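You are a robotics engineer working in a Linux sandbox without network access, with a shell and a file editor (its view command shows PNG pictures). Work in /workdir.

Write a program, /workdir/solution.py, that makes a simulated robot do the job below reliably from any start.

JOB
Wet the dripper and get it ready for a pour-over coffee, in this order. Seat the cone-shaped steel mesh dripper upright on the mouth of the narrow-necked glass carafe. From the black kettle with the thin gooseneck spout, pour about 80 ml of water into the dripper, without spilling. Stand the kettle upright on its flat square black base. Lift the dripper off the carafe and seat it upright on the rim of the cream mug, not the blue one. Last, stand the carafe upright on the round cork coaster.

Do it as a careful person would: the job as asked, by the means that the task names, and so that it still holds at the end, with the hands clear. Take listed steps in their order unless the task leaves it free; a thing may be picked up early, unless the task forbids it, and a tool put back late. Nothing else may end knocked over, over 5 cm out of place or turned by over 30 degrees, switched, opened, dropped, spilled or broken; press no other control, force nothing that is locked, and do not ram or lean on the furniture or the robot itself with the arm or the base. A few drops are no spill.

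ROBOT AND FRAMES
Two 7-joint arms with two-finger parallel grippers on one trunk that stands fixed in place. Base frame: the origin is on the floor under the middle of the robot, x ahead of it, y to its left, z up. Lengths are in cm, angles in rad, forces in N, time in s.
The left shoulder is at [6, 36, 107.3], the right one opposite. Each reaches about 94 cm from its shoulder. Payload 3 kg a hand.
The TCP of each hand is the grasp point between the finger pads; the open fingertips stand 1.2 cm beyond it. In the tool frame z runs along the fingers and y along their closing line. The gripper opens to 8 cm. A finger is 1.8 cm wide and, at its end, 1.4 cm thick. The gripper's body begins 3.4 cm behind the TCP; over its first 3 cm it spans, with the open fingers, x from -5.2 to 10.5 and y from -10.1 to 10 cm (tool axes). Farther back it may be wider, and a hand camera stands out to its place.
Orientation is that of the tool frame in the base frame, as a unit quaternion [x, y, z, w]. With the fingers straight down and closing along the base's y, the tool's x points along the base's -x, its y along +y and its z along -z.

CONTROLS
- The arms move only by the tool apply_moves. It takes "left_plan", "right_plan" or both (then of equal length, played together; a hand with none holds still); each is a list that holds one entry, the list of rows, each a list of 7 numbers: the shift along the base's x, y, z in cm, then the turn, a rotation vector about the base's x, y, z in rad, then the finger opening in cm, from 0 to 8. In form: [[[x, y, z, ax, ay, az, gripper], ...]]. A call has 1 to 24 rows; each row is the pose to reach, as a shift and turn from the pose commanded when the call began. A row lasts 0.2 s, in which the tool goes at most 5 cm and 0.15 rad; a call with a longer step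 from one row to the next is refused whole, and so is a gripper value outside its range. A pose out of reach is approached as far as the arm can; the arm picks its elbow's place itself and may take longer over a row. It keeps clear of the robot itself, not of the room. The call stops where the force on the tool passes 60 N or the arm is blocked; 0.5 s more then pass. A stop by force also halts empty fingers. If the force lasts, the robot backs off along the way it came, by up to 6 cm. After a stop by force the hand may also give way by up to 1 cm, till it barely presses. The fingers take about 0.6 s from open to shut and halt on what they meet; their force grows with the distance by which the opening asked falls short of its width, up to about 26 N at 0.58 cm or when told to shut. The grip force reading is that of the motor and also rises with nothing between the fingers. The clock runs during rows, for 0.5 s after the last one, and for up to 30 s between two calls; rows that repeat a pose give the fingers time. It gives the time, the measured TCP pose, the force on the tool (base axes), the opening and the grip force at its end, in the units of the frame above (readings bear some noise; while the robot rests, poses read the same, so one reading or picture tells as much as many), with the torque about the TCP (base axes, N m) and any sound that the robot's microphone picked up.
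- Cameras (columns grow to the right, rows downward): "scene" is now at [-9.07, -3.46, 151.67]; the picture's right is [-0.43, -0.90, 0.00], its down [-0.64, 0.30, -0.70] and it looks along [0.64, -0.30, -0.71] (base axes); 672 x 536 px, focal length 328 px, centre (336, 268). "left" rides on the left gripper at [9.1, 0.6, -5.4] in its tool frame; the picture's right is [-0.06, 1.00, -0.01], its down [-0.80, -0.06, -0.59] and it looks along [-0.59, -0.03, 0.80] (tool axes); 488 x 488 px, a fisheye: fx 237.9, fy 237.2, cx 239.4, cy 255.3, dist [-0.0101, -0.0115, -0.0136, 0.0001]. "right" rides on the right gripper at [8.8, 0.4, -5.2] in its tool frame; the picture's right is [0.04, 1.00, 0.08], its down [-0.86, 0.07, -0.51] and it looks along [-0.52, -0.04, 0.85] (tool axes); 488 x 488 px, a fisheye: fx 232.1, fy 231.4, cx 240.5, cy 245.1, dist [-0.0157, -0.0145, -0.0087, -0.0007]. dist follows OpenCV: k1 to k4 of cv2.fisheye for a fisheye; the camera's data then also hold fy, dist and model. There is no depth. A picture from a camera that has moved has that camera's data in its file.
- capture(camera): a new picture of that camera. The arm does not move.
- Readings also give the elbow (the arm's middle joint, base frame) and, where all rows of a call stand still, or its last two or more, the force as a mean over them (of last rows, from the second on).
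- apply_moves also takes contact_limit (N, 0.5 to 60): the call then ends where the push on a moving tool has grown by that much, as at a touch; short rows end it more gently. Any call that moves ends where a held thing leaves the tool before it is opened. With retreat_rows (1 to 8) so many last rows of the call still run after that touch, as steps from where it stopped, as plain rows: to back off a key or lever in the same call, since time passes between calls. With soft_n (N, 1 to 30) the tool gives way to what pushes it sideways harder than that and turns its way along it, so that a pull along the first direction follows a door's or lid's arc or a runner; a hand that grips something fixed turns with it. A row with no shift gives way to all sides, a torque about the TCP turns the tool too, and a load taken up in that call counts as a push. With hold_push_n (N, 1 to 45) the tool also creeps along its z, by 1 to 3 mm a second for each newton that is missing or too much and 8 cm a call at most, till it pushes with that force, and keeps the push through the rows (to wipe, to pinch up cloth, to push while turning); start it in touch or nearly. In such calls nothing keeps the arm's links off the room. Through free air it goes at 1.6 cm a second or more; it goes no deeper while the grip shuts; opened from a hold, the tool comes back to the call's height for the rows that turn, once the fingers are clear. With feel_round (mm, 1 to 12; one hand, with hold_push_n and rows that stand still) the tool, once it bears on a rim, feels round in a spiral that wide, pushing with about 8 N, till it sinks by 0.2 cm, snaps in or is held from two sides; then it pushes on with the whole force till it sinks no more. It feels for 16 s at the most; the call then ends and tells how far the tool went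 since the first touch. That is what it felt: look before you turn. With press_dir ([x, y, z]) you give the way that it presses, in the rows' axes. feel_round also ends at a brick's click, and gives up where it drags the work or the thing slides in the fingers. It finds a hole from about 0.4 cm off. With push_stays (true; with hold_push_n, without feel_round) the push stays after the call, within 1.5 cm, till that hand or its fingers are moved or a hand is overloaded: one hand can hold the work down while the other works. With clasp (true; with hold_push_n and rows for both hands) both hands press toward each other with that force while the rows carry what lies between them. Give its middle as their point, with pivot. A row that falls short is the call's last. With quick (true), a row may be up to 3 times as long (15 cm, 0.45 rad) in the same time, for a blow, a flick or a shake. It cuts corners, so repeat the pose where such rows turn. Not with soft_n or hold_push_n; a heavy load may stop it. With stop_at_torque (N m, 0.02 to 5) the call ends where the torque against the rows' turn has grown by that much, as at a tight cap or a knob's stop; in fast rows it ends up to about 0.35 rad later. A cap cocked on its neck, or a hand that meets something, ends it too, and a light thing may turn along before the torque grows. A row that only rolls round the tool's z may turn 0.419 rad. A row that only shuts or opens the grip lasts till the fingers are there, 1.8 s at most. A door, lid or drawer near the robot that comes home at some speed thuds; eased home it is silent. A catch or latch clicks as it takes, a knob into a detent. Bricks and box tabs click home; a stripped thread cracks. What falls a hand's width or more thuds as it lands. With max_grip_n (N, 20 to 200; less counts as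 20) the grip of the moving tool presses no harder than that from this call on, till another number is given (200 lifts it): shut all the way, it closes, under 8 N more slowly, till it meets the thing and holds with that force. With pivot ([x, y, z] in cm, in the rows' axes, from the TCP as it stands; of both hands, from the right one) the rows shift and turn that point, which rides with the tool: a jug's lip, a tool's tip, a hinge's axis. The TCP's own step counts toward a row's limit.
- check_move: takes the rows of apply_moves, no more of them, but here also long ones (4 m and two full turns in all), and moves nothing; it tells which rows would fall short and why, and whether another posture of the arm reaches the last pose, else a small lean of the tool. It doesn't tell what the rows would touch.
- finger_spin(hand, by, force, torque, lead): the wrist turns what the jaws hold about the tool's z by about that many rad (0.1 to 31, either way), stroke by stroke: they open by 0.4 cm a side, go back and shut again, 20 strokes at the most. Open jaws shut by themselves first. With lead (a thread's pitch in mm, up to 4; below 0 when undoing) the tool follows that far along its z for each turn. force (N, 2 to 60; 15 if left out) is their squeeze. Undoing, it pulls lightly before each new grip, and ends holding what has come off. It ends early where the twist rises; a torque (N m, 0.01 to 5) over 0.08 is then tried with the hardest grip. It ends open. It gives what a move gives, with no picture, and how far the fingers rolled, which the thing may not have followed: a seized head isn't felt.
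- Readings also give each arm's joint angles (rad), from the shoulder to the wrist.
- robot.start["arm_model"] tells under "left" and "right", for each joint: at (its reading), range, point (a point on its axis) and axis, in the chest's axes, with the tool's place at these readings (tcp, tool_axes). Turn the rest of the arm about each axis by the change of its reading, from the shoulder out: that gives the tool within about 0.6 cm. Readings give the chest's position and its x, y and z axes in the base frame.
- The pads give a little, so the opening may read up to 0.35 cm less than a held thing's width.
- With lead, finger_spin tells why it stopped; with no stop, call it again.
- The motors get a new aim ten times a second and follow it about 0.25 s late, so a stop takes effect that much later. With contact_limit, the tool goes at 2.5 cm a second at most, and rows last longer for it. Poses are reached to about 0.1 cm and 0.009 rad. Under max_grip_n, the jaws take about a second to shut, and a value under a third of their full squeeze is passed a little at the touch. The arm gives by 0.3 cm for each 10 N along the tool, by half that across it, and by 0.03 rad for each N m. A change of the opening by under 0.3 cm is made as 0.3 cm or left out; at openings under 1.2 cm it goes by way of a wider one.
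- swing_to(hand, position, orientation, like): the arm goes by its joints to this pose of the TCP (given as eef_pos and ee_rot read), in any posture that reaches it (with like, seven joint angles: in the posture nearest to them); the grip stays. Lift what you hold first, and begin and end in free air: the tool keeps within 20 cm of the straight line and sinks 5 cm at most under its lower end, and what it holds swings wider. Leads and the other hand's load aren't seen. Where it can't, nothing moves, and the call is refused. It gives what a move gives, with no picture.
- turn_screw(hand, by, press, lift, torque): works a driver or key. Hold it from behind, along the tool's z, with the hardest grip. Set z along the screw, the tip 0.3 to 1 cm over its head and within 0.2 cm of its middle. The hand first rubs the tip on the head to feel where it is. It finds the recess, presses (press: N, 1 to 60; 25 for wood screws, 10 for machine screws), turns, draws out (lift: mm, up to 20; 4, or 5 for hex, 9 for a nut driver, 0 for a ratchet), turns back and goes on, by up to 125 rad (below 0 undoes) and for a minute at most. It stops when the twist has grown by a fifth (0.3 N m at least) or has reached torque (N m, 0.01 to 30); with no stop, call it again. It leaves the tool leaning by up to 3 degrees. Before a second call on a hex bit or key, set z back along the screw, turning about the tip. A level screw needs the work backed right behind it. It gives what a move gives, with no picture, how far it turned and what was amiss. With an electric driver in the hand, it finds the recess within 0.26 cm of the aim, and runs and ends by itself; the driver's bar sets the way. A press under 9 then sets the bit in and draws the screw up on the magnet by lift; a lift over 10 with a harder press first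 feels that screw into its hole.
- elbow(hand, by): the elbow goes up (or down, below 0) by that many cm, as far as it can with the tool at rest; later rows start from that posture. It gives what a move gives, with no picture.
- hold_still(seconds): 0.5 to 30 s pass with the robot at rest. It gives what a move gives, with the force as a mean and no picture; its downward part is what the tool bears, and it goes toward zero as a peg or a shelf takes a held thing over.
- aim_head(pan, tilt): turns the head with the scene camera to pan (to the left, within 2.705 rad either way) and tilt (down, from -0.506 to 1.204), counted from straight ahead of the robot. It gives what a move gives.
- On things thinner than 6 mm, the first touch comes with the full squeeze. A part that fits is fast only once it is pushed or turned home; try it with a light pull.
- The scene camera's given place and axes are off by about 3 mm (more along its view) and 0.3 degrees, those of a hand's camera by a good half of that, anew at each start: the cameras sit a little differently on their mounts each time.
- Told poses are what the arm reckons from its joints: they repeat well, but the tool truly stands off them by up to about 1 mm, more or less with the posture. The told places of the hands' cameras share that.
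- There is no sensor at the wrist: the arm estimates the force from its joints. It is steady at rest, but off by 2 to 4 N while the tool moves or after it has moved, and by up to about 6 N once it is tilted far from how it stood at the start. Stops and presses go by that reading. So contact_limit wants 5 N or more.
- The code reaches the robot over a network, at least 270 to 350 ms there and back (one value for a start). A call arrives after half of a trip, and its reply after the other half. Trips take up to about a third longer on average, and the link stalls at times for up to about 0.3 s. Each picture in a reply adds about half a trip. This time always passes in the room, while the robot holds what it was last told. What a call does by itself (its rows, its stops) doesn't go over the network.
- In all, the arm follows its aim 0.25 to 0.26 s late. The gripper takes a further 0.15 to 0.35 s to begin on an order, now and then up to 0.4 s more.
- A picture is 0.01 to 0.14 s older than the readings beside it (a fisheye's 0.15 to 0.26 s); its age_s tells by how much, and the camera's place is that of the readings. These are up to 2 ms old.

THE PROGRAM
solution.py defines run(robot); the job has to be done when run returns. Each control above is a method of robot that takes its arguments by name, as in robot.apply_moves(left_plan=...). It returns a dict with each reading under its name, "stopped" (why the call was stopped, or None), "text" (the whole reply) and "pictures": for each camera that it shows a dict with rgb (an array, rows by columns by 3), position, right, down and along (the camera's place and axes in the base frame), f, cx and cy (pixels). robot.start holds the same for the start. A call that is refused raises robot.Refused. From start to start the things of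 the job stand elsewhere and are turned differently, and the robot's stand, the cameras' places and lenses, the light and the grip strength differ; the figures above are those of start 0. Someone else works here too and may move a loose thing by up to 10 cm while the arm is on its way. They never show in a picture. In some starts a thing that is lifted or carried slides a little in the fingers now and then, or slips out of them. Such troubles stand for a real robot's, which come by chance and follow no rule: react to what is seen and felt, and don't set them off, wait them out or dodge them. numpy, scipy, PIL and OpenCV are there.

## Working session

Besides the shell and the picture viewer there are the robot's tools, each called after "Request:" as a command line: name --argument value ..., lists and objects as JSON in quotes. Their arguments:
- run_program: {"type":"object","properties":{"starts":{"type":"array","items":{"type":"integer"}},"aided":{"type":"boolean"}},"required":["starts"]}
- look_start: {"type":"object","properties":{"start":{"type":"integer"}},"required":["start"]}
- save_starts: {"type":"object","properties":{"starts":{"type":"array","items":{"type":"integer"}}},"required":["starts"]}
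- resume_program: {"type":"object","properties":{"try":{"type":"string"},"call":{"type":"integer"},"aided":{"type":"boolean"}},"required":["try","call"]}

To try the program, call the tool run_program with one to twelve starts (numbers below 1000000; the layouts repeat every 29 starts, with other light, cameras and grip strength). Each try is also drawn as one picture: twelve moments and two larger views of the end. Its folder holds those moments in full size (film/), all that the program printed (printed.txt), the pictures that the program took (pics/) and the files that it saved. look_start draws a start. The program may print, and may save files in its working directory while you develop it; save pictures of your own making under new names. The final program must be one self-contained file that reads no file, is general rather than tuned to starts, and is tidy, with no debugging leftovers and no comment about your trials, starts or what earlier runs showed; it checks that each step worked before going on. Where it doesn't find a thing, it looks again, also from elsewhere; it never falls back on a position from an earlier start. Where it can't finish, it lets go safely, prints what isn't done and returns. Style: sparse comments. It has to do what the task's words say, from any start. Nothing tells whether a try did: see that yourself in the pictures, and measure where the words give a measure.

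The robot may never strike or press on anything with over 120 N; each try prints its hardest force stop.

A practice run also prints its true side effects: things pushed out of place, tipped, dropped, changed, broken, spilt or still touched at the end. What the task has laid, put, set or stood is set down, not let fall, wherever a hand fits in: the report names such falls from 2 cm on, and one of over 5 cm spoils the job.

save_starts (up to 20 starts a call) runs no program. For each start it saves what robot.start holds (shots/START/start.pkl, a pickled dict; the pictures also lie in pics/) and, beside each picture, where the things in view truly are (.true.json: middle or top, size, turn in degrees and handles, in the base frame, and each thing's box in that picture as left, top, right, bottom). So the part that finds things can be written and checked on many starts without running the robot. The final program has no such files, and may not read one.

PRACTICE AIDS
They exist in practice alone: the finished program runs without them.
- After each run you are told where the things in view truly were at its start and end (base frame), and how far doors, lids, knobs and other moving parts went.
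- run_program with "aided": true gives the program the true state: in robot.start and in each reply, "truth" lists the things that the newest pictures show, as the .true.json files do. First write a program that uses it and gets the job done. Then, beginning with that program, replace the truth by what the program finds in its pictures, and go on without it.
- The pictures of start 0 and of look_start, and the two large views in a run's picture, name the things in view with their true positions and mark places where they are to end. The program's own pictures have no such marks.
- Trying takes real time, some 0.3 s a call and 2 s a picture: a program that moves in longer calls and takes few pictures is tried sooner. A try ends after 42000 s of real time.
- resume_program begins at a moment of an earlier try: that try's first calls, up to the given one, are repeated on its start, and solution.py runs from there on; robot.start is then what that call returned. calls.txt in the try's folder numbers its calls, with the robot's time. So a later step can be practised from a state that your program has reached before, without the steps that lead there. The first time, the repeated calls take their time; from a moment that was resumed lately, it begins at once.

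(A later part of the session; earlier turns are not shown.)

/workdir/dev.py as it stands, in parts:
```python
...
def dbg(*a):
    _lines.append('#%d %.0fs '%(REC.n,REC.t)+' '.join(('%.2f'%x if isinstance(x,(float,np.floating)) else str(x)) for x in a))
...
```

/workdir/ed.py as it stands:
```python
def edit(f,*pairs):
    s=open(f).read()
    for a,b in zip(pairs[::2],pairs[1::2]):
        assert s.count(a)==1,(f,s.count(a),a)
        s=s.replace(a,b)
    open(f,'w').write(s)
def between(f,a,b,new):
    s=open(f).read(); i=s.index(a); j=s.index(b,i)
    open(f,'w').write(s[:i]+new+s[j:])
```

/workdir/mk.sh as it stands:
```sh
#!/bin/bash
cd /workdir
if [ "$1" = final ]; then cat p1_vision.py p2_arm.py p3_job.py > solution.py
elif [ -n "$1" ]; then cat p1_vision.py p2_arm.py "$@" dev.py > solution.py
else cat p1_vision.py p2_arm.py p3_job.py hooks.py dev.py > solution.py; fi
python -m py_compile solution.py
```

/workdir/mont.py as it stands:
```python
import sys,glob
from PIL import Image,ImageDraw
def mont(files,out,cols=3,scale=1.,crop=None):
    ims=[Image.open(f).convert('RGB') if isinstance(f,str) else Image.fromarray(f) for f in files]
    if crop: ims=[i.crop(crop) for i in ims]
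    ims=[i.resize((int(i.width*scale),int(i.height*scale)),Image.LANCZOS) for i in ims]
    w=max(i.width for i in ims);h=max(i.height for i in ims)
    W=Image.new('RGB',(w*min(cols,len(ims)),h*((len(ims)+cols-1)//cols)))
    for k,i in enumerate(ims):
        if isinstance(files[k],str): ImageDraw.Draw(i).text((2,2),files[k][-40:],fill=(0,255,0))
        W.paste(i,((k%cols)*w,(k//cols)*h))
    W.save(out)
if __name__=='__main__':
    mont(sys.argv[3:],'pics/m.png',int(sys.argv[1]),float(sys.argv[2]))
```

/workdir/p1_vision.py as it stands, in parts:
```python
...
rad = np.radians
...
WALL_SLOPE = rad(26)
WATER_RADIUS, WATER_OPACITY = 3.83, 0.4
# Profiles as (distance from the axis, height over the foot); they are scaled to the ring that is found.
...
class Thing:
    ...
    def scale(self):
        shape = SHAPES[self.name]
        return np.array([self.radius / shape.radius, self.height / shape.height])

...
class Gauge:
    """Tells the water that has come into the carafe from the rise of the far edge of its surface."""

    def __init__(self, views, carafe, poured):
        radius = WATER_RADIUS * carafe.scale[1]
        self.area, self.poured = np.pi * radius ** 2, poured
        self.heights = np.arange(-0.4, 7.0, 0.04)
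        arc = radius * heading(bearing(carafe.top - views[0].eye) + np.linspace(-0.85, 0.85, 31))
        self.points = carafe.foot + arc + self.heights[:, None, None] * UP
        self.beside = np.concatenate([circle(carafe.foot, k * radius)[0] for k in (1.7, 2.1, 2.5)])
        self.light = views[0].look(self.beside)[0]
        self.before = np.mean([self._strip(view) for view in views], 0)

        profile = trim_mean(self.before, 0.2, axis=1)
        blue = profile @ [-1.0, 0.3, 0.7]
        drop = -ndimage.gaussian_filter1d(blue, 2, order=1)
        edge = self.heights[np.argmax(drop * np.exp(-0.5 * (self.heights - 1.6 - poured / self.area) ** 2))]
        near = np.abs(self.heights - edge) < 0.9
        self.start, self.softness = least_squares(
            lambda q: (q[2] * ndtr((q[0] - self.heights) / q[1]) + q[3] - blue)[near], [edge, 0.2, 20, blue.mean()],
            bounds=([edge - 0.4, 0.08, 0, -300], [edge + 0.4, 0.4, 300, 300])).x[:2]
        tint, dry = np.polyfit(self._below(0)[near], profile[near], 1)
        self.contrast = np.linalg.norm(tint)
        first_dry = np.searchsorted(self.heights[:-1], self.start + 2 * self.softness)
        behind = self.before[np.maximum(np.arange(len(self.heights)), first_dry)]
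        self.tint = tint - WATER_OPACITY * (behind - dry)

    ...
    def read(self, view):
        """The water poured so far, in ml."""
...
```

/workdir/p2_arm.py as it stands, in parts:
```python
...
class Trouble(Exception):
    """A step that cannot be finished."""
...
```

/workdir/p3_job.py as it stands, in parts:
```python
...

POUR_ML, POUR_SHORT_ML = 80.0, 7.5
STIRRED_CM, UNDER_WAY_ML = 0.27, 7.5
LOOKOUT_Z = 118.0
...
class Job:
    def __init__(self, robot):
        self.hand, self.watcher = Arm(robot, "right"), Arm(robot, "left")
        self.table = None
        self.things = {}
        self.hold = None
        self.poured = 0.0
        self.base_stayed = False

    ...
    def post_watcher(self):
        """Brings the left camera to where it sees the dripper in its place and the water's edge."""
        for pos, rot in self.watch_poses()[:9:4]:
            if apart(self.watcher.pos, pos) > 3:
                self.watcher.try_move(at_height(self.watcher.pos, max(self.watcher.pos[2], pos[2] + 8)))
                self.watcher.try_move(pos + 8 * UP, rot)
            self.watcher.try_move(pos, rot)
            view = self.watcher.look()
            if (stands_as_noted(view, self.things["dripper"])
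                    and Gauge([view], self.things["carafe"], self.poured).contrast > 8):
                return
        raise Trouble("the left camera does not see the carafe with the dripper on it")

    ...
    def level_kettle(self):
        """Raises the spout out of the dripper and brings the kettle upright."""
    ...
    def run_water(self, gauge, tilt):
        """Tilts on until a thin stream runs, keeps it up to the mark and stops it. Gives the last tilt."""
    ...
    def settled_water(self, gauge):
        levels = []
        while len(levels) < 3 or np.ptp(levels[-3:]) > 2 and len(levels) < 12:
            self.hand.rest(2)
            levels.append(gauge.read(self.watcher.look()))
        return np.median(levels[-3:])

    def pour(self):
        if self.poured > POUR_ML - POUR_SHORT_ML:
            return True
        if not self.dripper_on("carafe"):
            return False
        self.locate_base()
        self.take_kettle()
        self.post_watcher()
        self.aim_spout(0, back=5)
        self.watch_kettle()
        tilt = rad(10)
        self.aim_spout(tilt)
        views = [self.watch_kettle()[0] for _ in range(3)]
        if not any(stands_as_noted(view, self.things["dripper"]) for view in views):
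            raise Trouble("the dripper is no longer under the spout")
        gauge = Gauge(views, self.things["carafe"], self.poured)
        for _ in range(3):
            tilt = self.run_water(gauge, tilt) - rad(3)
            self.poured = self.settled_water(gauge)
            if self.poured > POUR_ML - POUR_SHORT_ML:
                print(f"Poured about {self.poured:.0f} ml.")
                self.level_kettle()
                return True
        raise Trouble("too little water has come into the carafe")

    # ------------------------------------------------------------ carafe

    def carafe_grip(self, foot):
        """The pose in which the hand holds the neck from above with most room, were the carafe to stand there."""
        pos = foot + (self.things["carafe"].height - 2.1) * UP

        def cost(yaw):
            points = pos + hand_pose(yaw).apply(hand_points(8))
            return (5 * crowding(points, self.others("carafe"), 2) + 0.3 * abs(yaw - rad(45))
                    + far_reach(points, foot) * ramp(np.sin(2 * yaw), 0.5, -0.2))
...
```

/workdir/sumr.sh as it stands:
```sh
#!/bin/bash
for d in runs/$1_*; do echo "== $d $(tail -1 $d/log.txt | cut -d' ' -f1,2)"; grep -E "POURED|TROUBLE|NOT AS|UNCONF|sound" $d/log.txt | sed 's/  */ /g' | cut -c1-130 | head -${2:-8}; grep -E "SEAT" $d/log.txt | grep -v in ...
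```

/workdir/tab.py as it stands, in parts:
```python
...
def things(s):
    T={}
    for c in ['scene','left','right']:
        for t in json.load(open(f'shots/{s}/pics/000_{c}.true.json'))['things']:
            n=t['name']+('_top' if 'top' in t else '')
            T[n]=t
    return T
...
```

Request:
resume_program --try "023_start211" --call 191 --aided true

```text
start 211: the program ran to its end; ended at 303 s after 15 calls; force stops 0; side effects: none; picture: runs/025_start211/film.png
truly, at the start (base frame, cm): mesh coffee dripper middle [41.3, 7.8, 76.5], turned -10.0 degrees; carafe mouth top [47.2, -38.2, 89.7], turned -112.0 degrees; gooseneck kettle middle [53.9, -63.6, 80.0], turned -145.0 degrees; kettle base top [74.9, -67.5, 75.4], turned -93.0 degrees; cream mug rim top [40.8, -9.9, 82.3], turned -65.0 degrees; glass carafe middle [47.2, -38.2, 81.4], turned -112.0 degrees; coaster top [36.0, -28.6, 73.6], turned -75.0 degrees; press lever middle [63.9, -16.5, 97.2], turned to -0.0 degrees (shut 0.0, open 110.0); press piston middle [67.5, -10.4, 89.8], slid to -0.0 (shut -0.1, open 8.5); brew cylinder middle [67.3, -10.7, 88.5], turned -120.0 degrees; filter basket middle [66.8, -8.2, 84.4], turned 111.0 degrees; kettle lid middle [52.7, -64.4, 88.2], turned -145.0 degrees; mug middle [39.5, -11.1, 77.6], turned -135.0 degrees; lever espresso press middle [65.3, -14.3, 86.5], turned -121.0 degrees; cut glass bowl middle [66.6, -10.4, 76.9], turned -93.0 degrees; mug middle [63.3, 10.1, 77.6], turned -133.0 degrees
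truly, at the end (base frame, cm): mesh coffee dripper middle [48.1, -36.6, 93.3], turned 54.0 degrees; carafe mouth top [47.2, -38.2, 89.7], turned -112.0 degrees; gooseneck kettle middle [76.5, -67.7, 82.5], turned 170.0 degrees; kettle base top [74.9, -67.5, 75.5], turned -93.0 degrees; cream mug rim top [40.8, -9.9, 82.3], turned -65.0 degrees; glass carafe middle [47.2, -38.2, 81.4], turned -112.0 degrees; coaster top [36.0, -28.6, 73.6], turned -75.0 degrees; kettle lid middle [75.1, -67.5, 90.7], turned 170.0 degrees; kettle switch middle [76.0, -56.8, 74.9], turned to 0.0 degrees (shut 0.0, open 14.0); kettle base middle [74.9, -67.5, 74.6], turned -120.0 degrees; temperature dial middle [66.3, -69.8, 76.1], turned to 180.0 degrees (shut 0.0, open 240.0); zip slider middle [74.8, -45.0, 77.4], slid to 0.0 (shut 0.0, open 22.8); jug stopper middle [71.7, -96.6, 96.1], turned 12.0 degrees; steel dosing cup middle [65.3, -38.7, 77.1], turned -80.0 degrees; case lid middle [85.7, -33.2, 81.0], turned to -0.0 degrees (shut 0.0, open 105.0); cream pot lid middle [54.4, -46.3, 76.7], turned -108.0 degrees
truly, parts that move: press lever turns from 0 (shut) to 110 (open) degrees: -0 at the start, -0 to -0 on the way, -0 at the end; press piston slides from -1 (shut) to 85 (open) mm: -0 at the start, -0 to -0 on the way, -0 at the end; mill crank turns from 0 (shut) to 360 (open) degrees: -0 at the start, -0 to -0 on the way, -0 at the end; case lid turns from 0 (shut) to 105 (open) degrees: -0 at the start, -0 to -0 on the way, -0 at the end; temperature dial turns from 0 (shut) to 240 (open) degrees: 180 at the start, 180 to 180 on the way, 180 at the end; kettle switch turns from 0 (shut) to 14 (open) degrees: 0 at the start, 0 to 0 on the way, 0 at the end; kitchen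 scale tare button slides from 0 (shut) to 2 (open) mm: -0 at the start, -0 to -0 on the way, -0 at the end; grinder knob turns from 0 (shut) to 60 (open) degrees: 0 at the start, 0 to 0 on the way, 0 at the end
[(1, [68.6, -66.4, 89.7], [-0.7, -2.2, -9.1]), (2, [68.2, -66.4, 88.6], [3.0, -2.3, -10.0]), (3, [68.2, -66.4, 87.4], [-2.7, -0.3, -0.8]), (4, [68.3, -66.3, 88.1], [0.0, -1.3, -10.5]), (5, [67.9, -66.3, 88.6], [1.3, -0.8, -12.0]), (6, [67.9, -66.3, 86.9], [0.2, -0.8, -10.4]), (7, [67.9, -66.3, 86.7], [-0.1, -3.2, -1.4]), (8, [67.6, -66.2, 86.4], [3.0, -1.8, -5.2]), (9, [67.6, -66.1, 86.3], [-0.1, -2.6, 2.9]), (10, [66.4, -66.0, 92.0], [-1.6, -1.3, -0.2])]
True
```

```bash
cd /workdir; cat > inj.py <<'E'


# ===== fault injection
_done=set()
def _once(k):
    if k in _done: return False
    _done.add(k); dbg('INJECT',k); return True
def _wrap(name,before=None,after=None):
    f=getattr(Job,name)
    def g(j,*a):
        if before: before(j,*a)
        r=f(j,*a)
        if after: after(j,r,*a)
        return r
    setattr(Job,name,g)
def _shift(j,n,d): j.things[n].top=j.things[n].top+[*d,0]
def _mid(j):
    if j.poured>30 and _once('pour'): raise Trouble('injected')
_wrap('watch_kettle',_mid)
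_wrap('put_dripper',lambda j,s:_once('seat '+s) and _shift(j,s,(-6,-4) if s=='carafe' else (-5,6)))
_wrap('put_carafe',lambda j:_once('coaster') and _shift(j,'coaster',(-2,-6)))
_wrap('locate',None,lambda j,r,n:REC.tag=='take_kettle' and _once('kettle') and _shift(j,'kettle',(-4,-5)))
_wrap('take_carafe',lambda j:_once('carafe') and _shift(j,'carafe',(3,-6)))
E
./mk.sh p3_job.py hooks.py inj.py
```

```text
(no output)
```

Request:
run_program --starts '[201,214,221]' --aided true

```text
start 201: the program ran to its end; ended at 661 s after 433 calls; force stops 0; side effects: none; picture: runs/026_start201/film.png
truly, at the start (base frame, cm): mesh coffee dripper middle [39.3, 15.3, 78.1], turned 116.0 degrees; carafe mouth top [50.1, -36.2, 91.6], turned -78.0 degrees; gooseneck kettle middle [55.6, -62.1, 81.7], turned -143.0 degrees; kettle base top [77.9, -65.6, 77.1], turned -93.0 degrees; cream mug rim top [52.5, -20.2, 84.1], turned -35.0 degrees; glass carafe middle [50.1, -36.2, 83.1], turned -78.0 degrees; coaster top [37.4, -21.9, 75.2], turned -88.0 degrees; press lever middle [66.8, -13.8, 99.2], turned to -0.0 degrees (shut 0.0, open 110.0); kettle lid middle [54.5, -62.9, 90.1], turned -143.0 degrees; press piston middle [70.5, -7.5, 91.7], slid to -0.0 (shut -0.1, open 8.6); brew cylinder middle [70.3, -7.9, 90.4], turned -120.0 degrees; filter basket middle [69.7, -5.4, 86.2], turned 111.0 degrees; coffee tamper middle [42.2, -53.4, 76.9], turned -93.0 degrees; coffee leveller middle [38.9, -57.9, 76.7], turned -93.0 degrees; mug middle [52.1, -22.0, 79.3], turned -105.0 degrees; cream pot lid middle [60.3, -47.6, 78.4], turned 174.0 degrees
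truly, at the end (base frame, cm): mesh coffee dripper middle [52.4, -18.8, 87.7], turned 98.0 degrees; carafe mouth top [37.4, -22.0, 92.2], turned -78.0 degrees; gooseneck kettle middle [79.5, -65.9, 84.2], turned 172.0 degrees; kettle base top [77.9, -65.6, 77.1], turned -93.0 degrees; cream mug rim top [52.6, -20.2, 84.1], turned -35.0 degrees; glass carafe middle [37.4, -22.0, 83.7], turned -78.0 degrees; press lever middle [66.8, -13.8, 99.2], turned to -0.0 degrees (shut 0.0, open 110.0)
truly, parts that move: press lever turns from 0 (shut) to 110 (open) degrees: -0 at the start, -0 to -0 on the way, -0 at the end; press piston slides from -1 (shut) to 86 (open) mm: -0 at the start, -0 to -0 on the way, -0 at the end; grinder knob turns from 0 (shut) to 60 (open) degrees: 0 at the start, 0 to 0 on the way, 0 at the end; mill crank turns from 0 (shut) to 360 (open) degrees: -0 at the start, -0 to -0 on the way, -0 at the end; zip slider slides from 0 (shut) to 232 (open) mm: -0 at the start, -0 to -0 on the way, -0 at the end; temperature dial turns from 0 (shut) to 240 (open) degrees: 180 at the start, 180 to 180 on the way, 180 at the end; kettle switch turns from 0 (shut) to 14 (open) degrees: 0 at the start, 0 to 0 on the way, 0 at the end; kitchen scale tare button slides from 0 (shut) to 2 (open) mm: -0 at the start, -0 to -0 on the way, -0 at the end
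Trying to pour the water: the kettle is no longer where it was.
Trying to pour the water: injected.
Poured about 79 ml.
Trying to stand the carafe on the coaster: the carafe is no longer where it was.
Done.

start 214: the program ran to its end; ended at 706 s after 456 calls; force stops 0; side effects: none; picture: runs/026_start214/film.png
truly, at the start (base frame, cm): mesh coffee dripper middle [42.6, -2.7, 76.5], turned -36.0 degrees; carafe mouth top [54.0, -30.9, 89.7], turned -82.0 degrees; gooseneck kettle middle [61.6, -56.9, 80.0], turned -147.0 degrees; kettle base top [82.8, -57.8, 75.5], turned -88.0 degrees; cream mug rim top [52.5, -17.4, 82.3], turned -10.0 degrees; glass carafe middle [54.0, -30.9, 81.4], turned -82.0 degrees; coaster top [40.5, -21.0, 73.6], turned -74.0 degrees; press lever middle [67.6, -8.5, 97.0], turned to -0.0 degrees (shut 0.0, open 110.0); press piston middle [70.7, -2.1, 89.7], slid to -0.0 (shut -0.1, open 8.4); brew cylinder middle [70.5, -2.4, 88.4], turned -115.0 degrees; coffee tamper middle [47.0, -48.3, 75.4], turned -88.0 degrees; coffee leveller middle [44.3, -53.6, 75.1], turned -88.0 degrees; tamping mat middle [45.4, -47.4, 73.2], turned -98.0 degrees; long spoon middle [46.5, -39.4, 73.7], turned -48.0 degrees; kettle lid middle [60.4, -57.7, 88.1], turned -147.0 degrees; filter basket middle [69.7, 0.0, 84.4], turned 116.0 degrees
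truly, at the end (base frame, cm): mesh coffee dripper middle [53.1, -16.0, 85.8], turned 68.0 degrees; carafe mouth top [40.6, -21.0, 90.2], turned -122.0 degrees; gooseneck kettle middle [84.3, -57.8, 82.5], turned 178.0 degrees; cream mug rim top [52.5, -17.4, 82.3], turned -10.0 degrees; glass carafe middle [40.6, -21.0, 82.0], turned -122.0 degrees; coaster top [40.5, -21.0, 73.6], turned -74.0 degrees
truly, parts that move: press lever turns from 0 (shut) to 110 (open) degrees: -0 at the start, -0 to -0 on the way, -0 at the end; press piston slides from -1 (shut) to 84 (open) mm: -0 at the start, -0 to -0 on the way, -0 at the end; grinder knob turns from 0 (shut) to 60 (open) degrees: 0 at the start, 0 to 0 on the way, 0 at the end; zip slider slides from 0 (shut) to 226 (open) mm: 0 at the start, 0 to 0 on the way, 0 at the end; temperature dial turns from 0 (shut) to 240 (open) degrees: 180 at the start, 180 to 180 on the way, 180 at the end; kettle switch turns from 0 (shut) to 14 (open) degrees: 0 at the start, 0 to 0 on the way, 0 at the end
Trying to pour the water: the kettle is no longer where it was.
Trying to pour the water: injected.
Poured about 84 ml.
Trying to stand the carafe on the coaster: the carafe is no longer where it was.
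Done.

start 221: the program ran to its end; ended at 674 s after 430 calls; force stops 0; side effects: none; picture: runs/026_start221/film.png
truly, at the start (base frame, cm): mesh coffee dripper middle [38.5, 4.0, 80.5], turned 33.0 degrees; carafe mouth top [48.5, -36.3, 94.2], turned -76.0 degrees; gooseneck kettle middle [56.0, -62.0, 84.2], turned -142.0 degrees; kettle base top [78.6, -65.1, 79.4], turned -91.0 degrees; cream mug rim top [47.7, -20.4, 86.5], turned -15.0 degrees; glass carafe middle [48.5, -36.3, 85.6], turned -76.0 degrees; coaster top [37.0, -21.2, 77.5], turned -172.0 degrees; press lever middle [66.1, -12.8, 101.9], turned to -0.0 degrees (shut 0.0, open 110.0); press piston middle [69.7, -6.3, 94.3], slid to -0.0 (shut -0.1, open 8.7); brew cylinder middle [69.5, -6.7, 92.9], turned -119.0 degrees; filter basket middle [68.8, -4.1, 88.7], turned 112.0 degrees; kettle lid middle [54.9, -62.9, 92.6], turned -142.0 degrees; lever espresso press middle [67.4, -10.5, 90.8], turned -120.0 degrees; mug middle [47.8, -22.2, 81.7], turned -85.0 degrees
truly, at the end (base frame, cm): mesh coffee dripper middle [47.7, -18.8, 90.2], turned 88.0 degrees; carafe mouth top [36.9, -21.3, 94.8], turned -96.0 degrees; gooseneck kettle middle [80.0, -65.2, 86.7], turned 173.0 degrees; kettle base top [78.6, -65.1, 79.4], turned -91.0 degrees; cream mug rim top [47.7, -20.3, 86.5], turned -15.0 degrees; glass carafe middle [36.9, -21.3, 86.2], turned -96.0 degrees; coaster top [37.0, -21.2, 77.5], turned -172.0 degrees; press lever middle [66.1, -12.8, 101.9], turned to -0.0 degrees (shut 0.0, open 110.0); coffee tamper middle [42.1, -53.6, 79.4], turned -91.0 degrees; mug middle [47.8, -22.2, 81.7], turned -85.0 degrees; long spoon middle [40.8,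 -45.6, 77.6], turned -51.0 degrees; cream pot lid middle [61.9, -35.7, 80.8], turned -110.0 degrees; tamping mat middle [40.4, -51.9, 77.0], turned -102.0 degrees; coffee leveller middle [38.8, -58.3, 79.1], turned -91.0 degrees
truly, parts that move: press lever turns from 0 (shut) to 110 (open) degrees: -0 at the start, -0 to -0 on the way, -0 at the end; press piston slides from -1 (shut) to 87 (open) mm: -0 at the start, -0 to -0 on the way, -0 at the end; mill crank turns from 0 (shut) to 360 (open) degrees: -0 at the start, -0 to -0 on the way, -0 at the end; zip slider slides from 0 (shut) to 236 (open) mm: 0 at the start, 0 to 0 on the way, 0 at the end; temperature dial turns from 0 (shut) to 240 (open) degrees: 180 at the start, 180 to 180 on the way, 180 at the end; kettle switch turns from 0 (shut) to 14 (open) degrees: 0 at the start, 0 to 0 on the way, 0 at the end; grinder knob turns from 0 (shut) to 60 (open) degrees: 0 at the start, 0 to 0 on the way, 0 at the end
Trying to pour the water: the kettle is no longer where it was.
Trying to pour the water: injected.
Poured about 84 ml.
Trying to stand the carafe on the coaster: the carafe is no longer where it was.
Done.
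```

```bash
cd /workdir; for s in 201 214 221; do grep -E "INJECT pour|water|POURED" runs/026_start$s/log.txt | sed 's/  */ /g' | cut -c1-300; done; grep POURED runs/023_start214/log.txt; cat D.py | head -40; cat t16.py
```

```text
#163 247s INJECT pour
#163 247s TROUBLE run_water injected
#288 414s water 32.40 -0 -1 1 -0 1 -1 0 0 1 -1 1 -0 0 1 1 -1 0 1 1 2 1 19 24 28 34 41 43 31 30 31 31 31 33 31 31 32 31 31 32 31 32 32 31 30 32 31 33 46 44 45 46 46 46 47 56 59 57 62 66 64 69 72 73 76 76 76 77 77 67 76 83 86
#294 423s POURED 79.26 [80. 79. 79.] gauge 2.71 0.24 41.69
#177 267s INJECT pour
#177 267s TROUBLE run_water injected
#311 450s water 34.10 0 1 0 1 1 0 0 0 0 0 0 1 1 0 0 1 0 0 0 10 10 11 12 1 12 13 14 16 18 19 24 23 24 25 25 28 31 34 38 41 42 31 31 30 31 30 30 30 31 31 31 31 30 31 31 30 30 30 31 31 31 30 41 41 43 43 32 39 43 47 46 46 47 47 51 57 54 57 61 63 65 63 69 68 69 70 62 71 73 75 80 83 87
#317 460s POURED 83.59 [84. 84. 83.] gauge 2.65 0.22 34.34
#167 257s INJECT pour
#167 257s TROUBLE run_water injected
#285 419s water 31.70 0 -0 0 -1 -1 -1 -0 -1 1 1 1 0 -2 -0 -0 -1 -2 -1 0 -0 15 12 18 22 21 21 22 28 35 39 40 47 34 33 36 34 34 34 34 34 35 34 34 35 35 34 35 35 35 34 35 34 53 54 54 58 62 66 68 68 70 73 72 71 74 75 66 80 84 83 88
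#291 429s POURED 83.94 [84. 84. 84.] gauge 2.38 0.26 54.53
#179 264s POURED 82.15 [82. 82. 82.] gauge 1.70 0.25 40.83
import pickle,glob,time,sys
exec(open('p1_vision.py').read()); exec(open('p2_arm.py').read())
import os
if os.path.exists('p3_job.py'): exec(open('p3_job.py').read())
else: run=None
exec(open('dev.py').read())
from mont import mont
def load(d):
    L=pickle.load(open(d+'/log.pkl','rb'))
    if 'T' not in L[0]:
        T={t['name']+('_top' if 'top' in t else ''):t for p in L for t in p.get('truth') or []}
        for p in L:
            p.update(T=T,n=0)
            if 'right_eef_pos' not in p['read']:
                R=Rot.from_matrix(np.array([p['right'],p['down'],p['along']]).T@np.array([[0,1,0],[-.84,0,-.54],[-.54,0,.84]]))
                p['read']=dict(right_eef_pos=p['position']-R.apply([8.9,.4,-5.3]),right_ee_rot=R.as_quat(),right_gripper_width=8)
    for p in L:
        if p['rgb'].ndim<3: p['rgb']=cv2.imdecode(p['rgb'],1)
    return L
def mk(p,mount=np.zeros(6)):
    c=p['cam']; r=p['read']; return View(p,np.array(r[c+'_eef_pos']),Rot.from_quat(r[c+'_ee_rot']),r[c+'_gripper_width'],mount)
def draw(v,curves,k=2,mask=True):
    im=np.asarray(v.cam['rgb'])*((0.5+0.5*v.clear[...,None]) if mask else 1); im=cv2.resize(im.astype(np.uint8),None,fx=k,fy=k,interpolation=cv2.INTER_CUBIC)
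    for c in curves:
        for u in v.project(np.asarray(c).reshape(-1,3)): cv2.circle(im,tuple(np.round((u+.5)*k-.5).astype(int).tolist()),1,(0,255,0),-1)
    return im
class A(Arm):
    def __init__(s,p): s.side='right'; s.read(p['read'])
def thing(T,n):
    s=T['gooseneck kettle']['size'][0]/30.7; t=Thing(n,true_top(T,n),SHAPES[n].radius*s,1); t.height*=s
    t.yaw=rad(T['mesh coffee dripper']['yaw'] if n=='dripper' else T['cream mug rim_top']['yaw']-70 if n=='mug' else T['gooseneck kettle']['yaw']+180); return t
MOUNT={'1':np.r_[-.13,-.21,-.02,rad([-.16,-.01,.15])],'2':np.r_[.1,0,.09,rad([-.1,-.06,-.3])],'4':np.r_[-.02,-.06,-.31,rad([-.02,-.06,-.15])]}
def kframe(k):
    s=k['size'][0]/30.7; c=np.array(k['centre']); h=np.array(k['handles'][0]); d=c-h
    yaw=bearing(d); pitch=np.arctan2(-d[2],np.hypot(*d[:2]))-np.arctan2(1.38,13.65)
    R=spin(yaw)*spin(pitch,[0,1,0]); return c-R.apply(np.array([1.4,0,7.38])*s),R,s,pitch
def noted(p,n):
    t=Thing(n,[0,0,0],1,1); vars(t).update(p['things'][n]); return t
def held(p,n):
    h=Hold(A(p),noted(p,n)); h.foot,q,h.scale,h.pivot=p['held']; h.turn=Rot.from_quat(q); return h
exec(open('D.py').read())
d=sys.argv[1]; L=load(d); ims=[]
for n in map(int,sys.argv[2:]):
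    p=[p for p in L if p['n']<=n][-1]; v=mk(p); c=thing(p['T'],'carafe'); u=v.project(c.foot+16*UP) if p['cam']=='left' else (244,200)
    im=cv2.resize(cv2.getRectSubPix(p['rgb'],(340,340),tuple(map(float,u))),(400,400),interpolation=cv2.INTER_CUBIC); cv2.putText(im,'#%d'%p['n'],(4,14),0,.5,(255,255,0)); ims.append(im)
cv2.imwrite('pics/v.png',np.vstack([np.hstack(ims[i:i+4]) for i in range(0,len(ims),4)])[...,::-1])
print([p['n'] for p in L if p['tag']=='run_water'])
```

```bash
cd /workdir && python - <<'E'
from ed import *
edit('p1_vision.py',"""    def __init__(self, views, carafe, poured):
        radius = WATER_RADIUS * carafe.scale[1]
        self.area, self.poured = np.pi * radius ** 2, poured
""","""    def __init__(self, views, carafe, first_level, poured):
        radius = WATER_RADIUS * carafe.scale[1]
        self.area = np.pi * radius ** 2
""",
"""        edge = self.heights[np.argmax(drop * np.exp(-0.5 * (self.heights - 1.6 - poured / self.area) ** 2))]
""","""        edge = self.heights[np.argmax(drop * np.exp(-0.5 * (self.heights - first_level - poured / self.area) ** 2))]
""",
"""        tint, dry = np.polyfit(""","""        self.first_level = first_level if poured else self.start
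        self.poured = self.area * (self.start - self.first_level)
        tint, dry = np.polyfit(""",
"WATER_RADIUS, WATER_OPACITY = 3.83, 0.4","WATER_RADIUS, WATER_OPACITY, LOW_WATER_LEVEL = 3.83, 0.4, 1.6")
edit('p3_job.py',"""        self.poured = 0.0
""","""        self.first_level, self.poured = LOW_WATER_LEVEL, 0.0
""",
"""Gauge([view], self.things["carafe"], self.poured)""","""Gauge([view], self.things["carafe"], self.first_level, self.poured)""",
"""        if self.poured > POUR_ML - POUR_SHORT_ML:
            return True
        if not""","""        if self.poured > ENOUGH_ML:
            return True
        if not""",
"POUR_ML, POUR_SHORT_ML = 80.0, 7.5","POUR_ML, ENOUGH_ML = 80.0, 72.5",
"STIRRED_CM, UNDER_WAY_ML = 0.27, 7.5","STIRRED_CM, UNDER_WAY_ML = 0.27, 6.5")
between('p3_job.py',"""        gauge = Gauge(views,""","""
    # ------------------------------------------------------------ carafe""","""        gauge = Gauge(views, self.things["carafe"], self.first_level, self.poured)
        self.first_level, self.poured = gauge.first_level, gauge.poured
        for _ in range(3):
            if self.poured <= ENOUGH_ML:
                tilt = self.run_water(gauge, tilt) - rad(3)
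                self.poured = self.settled_water(gauge)
        self.level_kettle()
        print(f"Poured about {self.poured:.0f} ml.")
        return self.poured > ENOUGH_ML
""")
E
grep -n "POUR_SHORT" p*.py; python - <<'E'
s=open('/workdir/inj.py').read()
open('/workdir/inj2.py','w').write(s[:s.index("_wrap('put_dripper'")]+'''
def _w(j,*a):
    r=j.hand.robot.hold_still(seconds=4); dbg('WEIGH',r.get('right_mean force'))
''')
E
./mk.sh p3_job.py hooks.py inj2.py
```

```text
(no output)
```

Request:
run_program --starts '[214,218]' --aided true

```text
start 214: the program ran to its end; ended at 593 s after 388 calls; force stops 0; side effects: none; picture: runs/027_start214/film.png
truly, at the start (base frame, cm): mesh coffee dripper middle [42.6, -2.7, 76.5], turned -36.0 degrees; carafe mouth top [54.0, -30.9, 89.7], turned -82.0 degrees; gooseneck kettle middle [61.6, -56.9, 80.0], turned -147.0 degrees; kettle base top [82.8, -57.8, 75.5], turned -88.0 degrees; cream mug rim top [52.5, -17.4, 82.3], turned -10.0 degrees; glass carafe middle [54.0, -30.9, 81.4], turned -82.0 degrees; coaster top [40.5, -21.0, 73.6], turned -74.0 degrees; press lever middle [67.6, -8.5, 97.0], turned to -0.0 degrees (shut 0.0, open 110.0); press piston middle [70.7, -2.1, 89.7], slid to -0.0 (shut -0.1, open 8.4); brew cylinder middle [70.5, -2.4, 88.4], turned -115.0 degrees; coffee tamper middle [47.0, -48.3, 75.4], turned -88.0 degrees; coffee leveller middle [44.3, -53.6, 75.1], turned -88.0 degrees; tamping mat middle [45.4, -47.4, 73.2], turned -98.0 degrees; long spoon middle [46.5, -39.4, 73.7], turned -48.0 degrees; kettle lid middle [60.4, -57.7, 88.1], turned -147.0 degrees; filter basket middle [69.7, 0.0, 84.4], turned 116.0 degrees
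truly, at the end (base frame, cm): mesh coffee dripper middle [53.2, -16.0, 85.8], turned 64.0 degrees; carafe mouth top [40.6, -20.9, 90.2], turned -101.0 degrees; gooseneck kettle middle [84.5, -57.7, 82.5], turned 179.0 degrees; cream mug rim top [52.5, -17.4, 82.3], turned -10.0 degrees; glass carafe middle [40.6, -20.9, 82.0], turned -101.0 degrees; coaster top [40.5, -21.0, 73.6], turned -74.0 degrees
truly, parts that move: press lever turns from 0 (shut) to 110 (open) degrees: -0 at the start, -0 to -0 on the way, -0 at the end; press piston slides from -1 (shut) to 84 (open) mm: -0 at the start, -0 to -0 on the way, -0 at the end; grinder knob turns from 0 (shut) to 60 (open) degrees: 0 at the start, 0 to 0 on the way, 0 at the end; zip slider slides from 0 (shut) to 226 (open) mm: 0 at the start, 0 to 0 on the way, 0 at the end; temperature dial turns from 0 (shut) to 240 (open) degrees: 180 at the start, 180 to 180 on the way, 180 at the end; kettle switch turns from 0 (shut) to 14 (open) degrees: 0 at the start, 0 to 0 on the way, 0 at the end
Trying to pour the water: injected.
Poured about 78 ml.
Done.

start 218: the program ran to its end; ended at 578 s after 377 calls; force stops 0; side effects: none; picture: runs/027_start218/film.png
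truly, at the start (base frame, cm): mesh coffee dripper middle [44.2, -11.5, 76.8], turned -113.0 degrees; carafe mouth top [44.8, -41.9, 89.9], turned -99.0 degrees; gooseneck kettle middle [49.3, -68.0, 80.3], turned -150.0 degrees; kettle base top [70.8, -72.7, 75.8], turned -97.0 degrees; cream mug rim top [46.1, -28.8, 82.5], turned -39.0 degrees; glass carafe middle [44.8, -41.9, 81.6], turned -99.0 degrees; coaster top [36.3, -32.5, 73.9], turned 172.0 degrees; press lever middle [63.5, -21.8, 97.2], turned to -0.0 degrees (shut 0.0, open 110.0); press piston middle [67.5, -16.0, 89.9], slid to -0.0 (shut -0.1, open 8.3); brew cylinder middle [67.3, -16.3, 88.7], turned -124.0 degrees; filter basket middle [66.9, -13.8, 84.6], turned 107.0 degrees; kettle lid middle [48.1, -68.7, 88.4], turned -150.0 degrees; mug middle [45.5, -30.5, 77.9], turned -109.0 degrees; lever espresso press middle [65.0, -19.7, 86.6], turned -125.0 degrees; mug middle [64.7, 4.4, 77.9], turned -137.0 degrees; cut glass bowl middle [66.6, -15.9, 77.1], turned -97.0 degrees
truly, at the end (base frame, cm): mesh coffee dripper middle [46.1, -27.3, 86.0], turned 87.0 degrees; carafe mouth top [36.4, -32.7, 90.4], turned -129.0 degrees; gooseneck kettle middle [72.2, -73.1, 82.7], turned 166.0 degrees; cream mug rim top [46.1, -28.8, 82.5], turned -39.0 degrees; glass carafe middle [36.4, -32.7, 82.2], turned -129.0 degrees; coaster top [36.3, -32.5, 73.9], turned 172.0 degrees; press lever middle [63.5, -21.8, 97.2], turned to -0.0 degrees (shut 0.0, open 110.0); mug middle [45.5, -30.5, 77.9], turned -109.0 degrees
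truly, parts that move: press lever turns from 0 (shut) to 110 (open) degrees: -0 at the start, -0 to -0 on the way, -0 at the end; press piston slides from -1 (shut) to 83 (open) mm: -0 at the start, -0 to -0 on the way, -0 at the end; mill crank turns from 0 (shut) to 360 (open) degrees: -0 at the start, -0 to -0 on the way, -0 at the end; kitchen scale tare button slides from 0 (shut) to 2 (open) mm: -0 at the start, -0 to -0 on the way, -0 at the end; case lid turns from 0 (shut) to 105 (open) degrees: -0 at the start, -0 to -0 on the way, -0 at the end; zip slider slides from 0 (shut) to 225 (open) mm: 0 at the start, 0 to 0 on the way, 0 at the end; kettle switch turns from 0 (shut) to 14 (open) degrees: 0 at the start, 0 to 0 on the way, 0 at the end; temperature dial turns from 0 (shut) to 240 (open) degrees: 180 at the start, 180 to 180 on the way, 180 at the end
Trying to pour the water: injected.
Poured about 81 ml.
Done.
```

```bash
cd /workdir && ./mk.sh final && cp solution.py final_v3.py && awk 'length>120' solution.py; python - <<'E'
import ast,re,collections
s=open('/workdir/solution.py').read(); t=ast.parse(s)
words=collections.Counter(re.findall(r'\w+',s))
for n in ast.walk(t):
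    if isinstance(n,(ast.FunctionDef,ast.ClassDef)) and words[n.name]<2: print('unused def',n.name)
    if isinstance(n,ast.Name) and isinstance(n.ctx,ast.Store) and words[n.id]<2: print('unused name',n.id)
    if isinstance(n,ast.FunctionDef):
        st={m.id for m in ast.walk(n) if isinstance(m,ast.Name) and isinstance(m.ctx,ast.Store)}|{a.arg for a in n.args.args}
        ld={m.id for m in ast.walk(n) if isinstance(m,ast.Name) and isinstance(m.ctx,ast.Load)}
        if st-ld-{'_','self'}: print(n.name,st-ld-{'_','self'})
sa={m.attr for m in ast.walk(t) if isinstance(m,ast.Attribute) and isinstance(m.ctx,ast.Store)}; la={m.attr for m in ast.walk(t) if isinstance(m,ast.Attribute) and isinstance(m.ctx,ast.Load)}
print('attrs never read',sa-la)
print([w for w in('truth','open(','pickle','dbg') if w in s])
E
grep -n "view\.rot\|\.tcp\b" solution.py
```

```text
unused def run
attrs never read set()
[]
110:        self.tcp, self.rot = tcp, rot
139:        eye = self.rot.inv().apply(self.eye - self.tcp)
```

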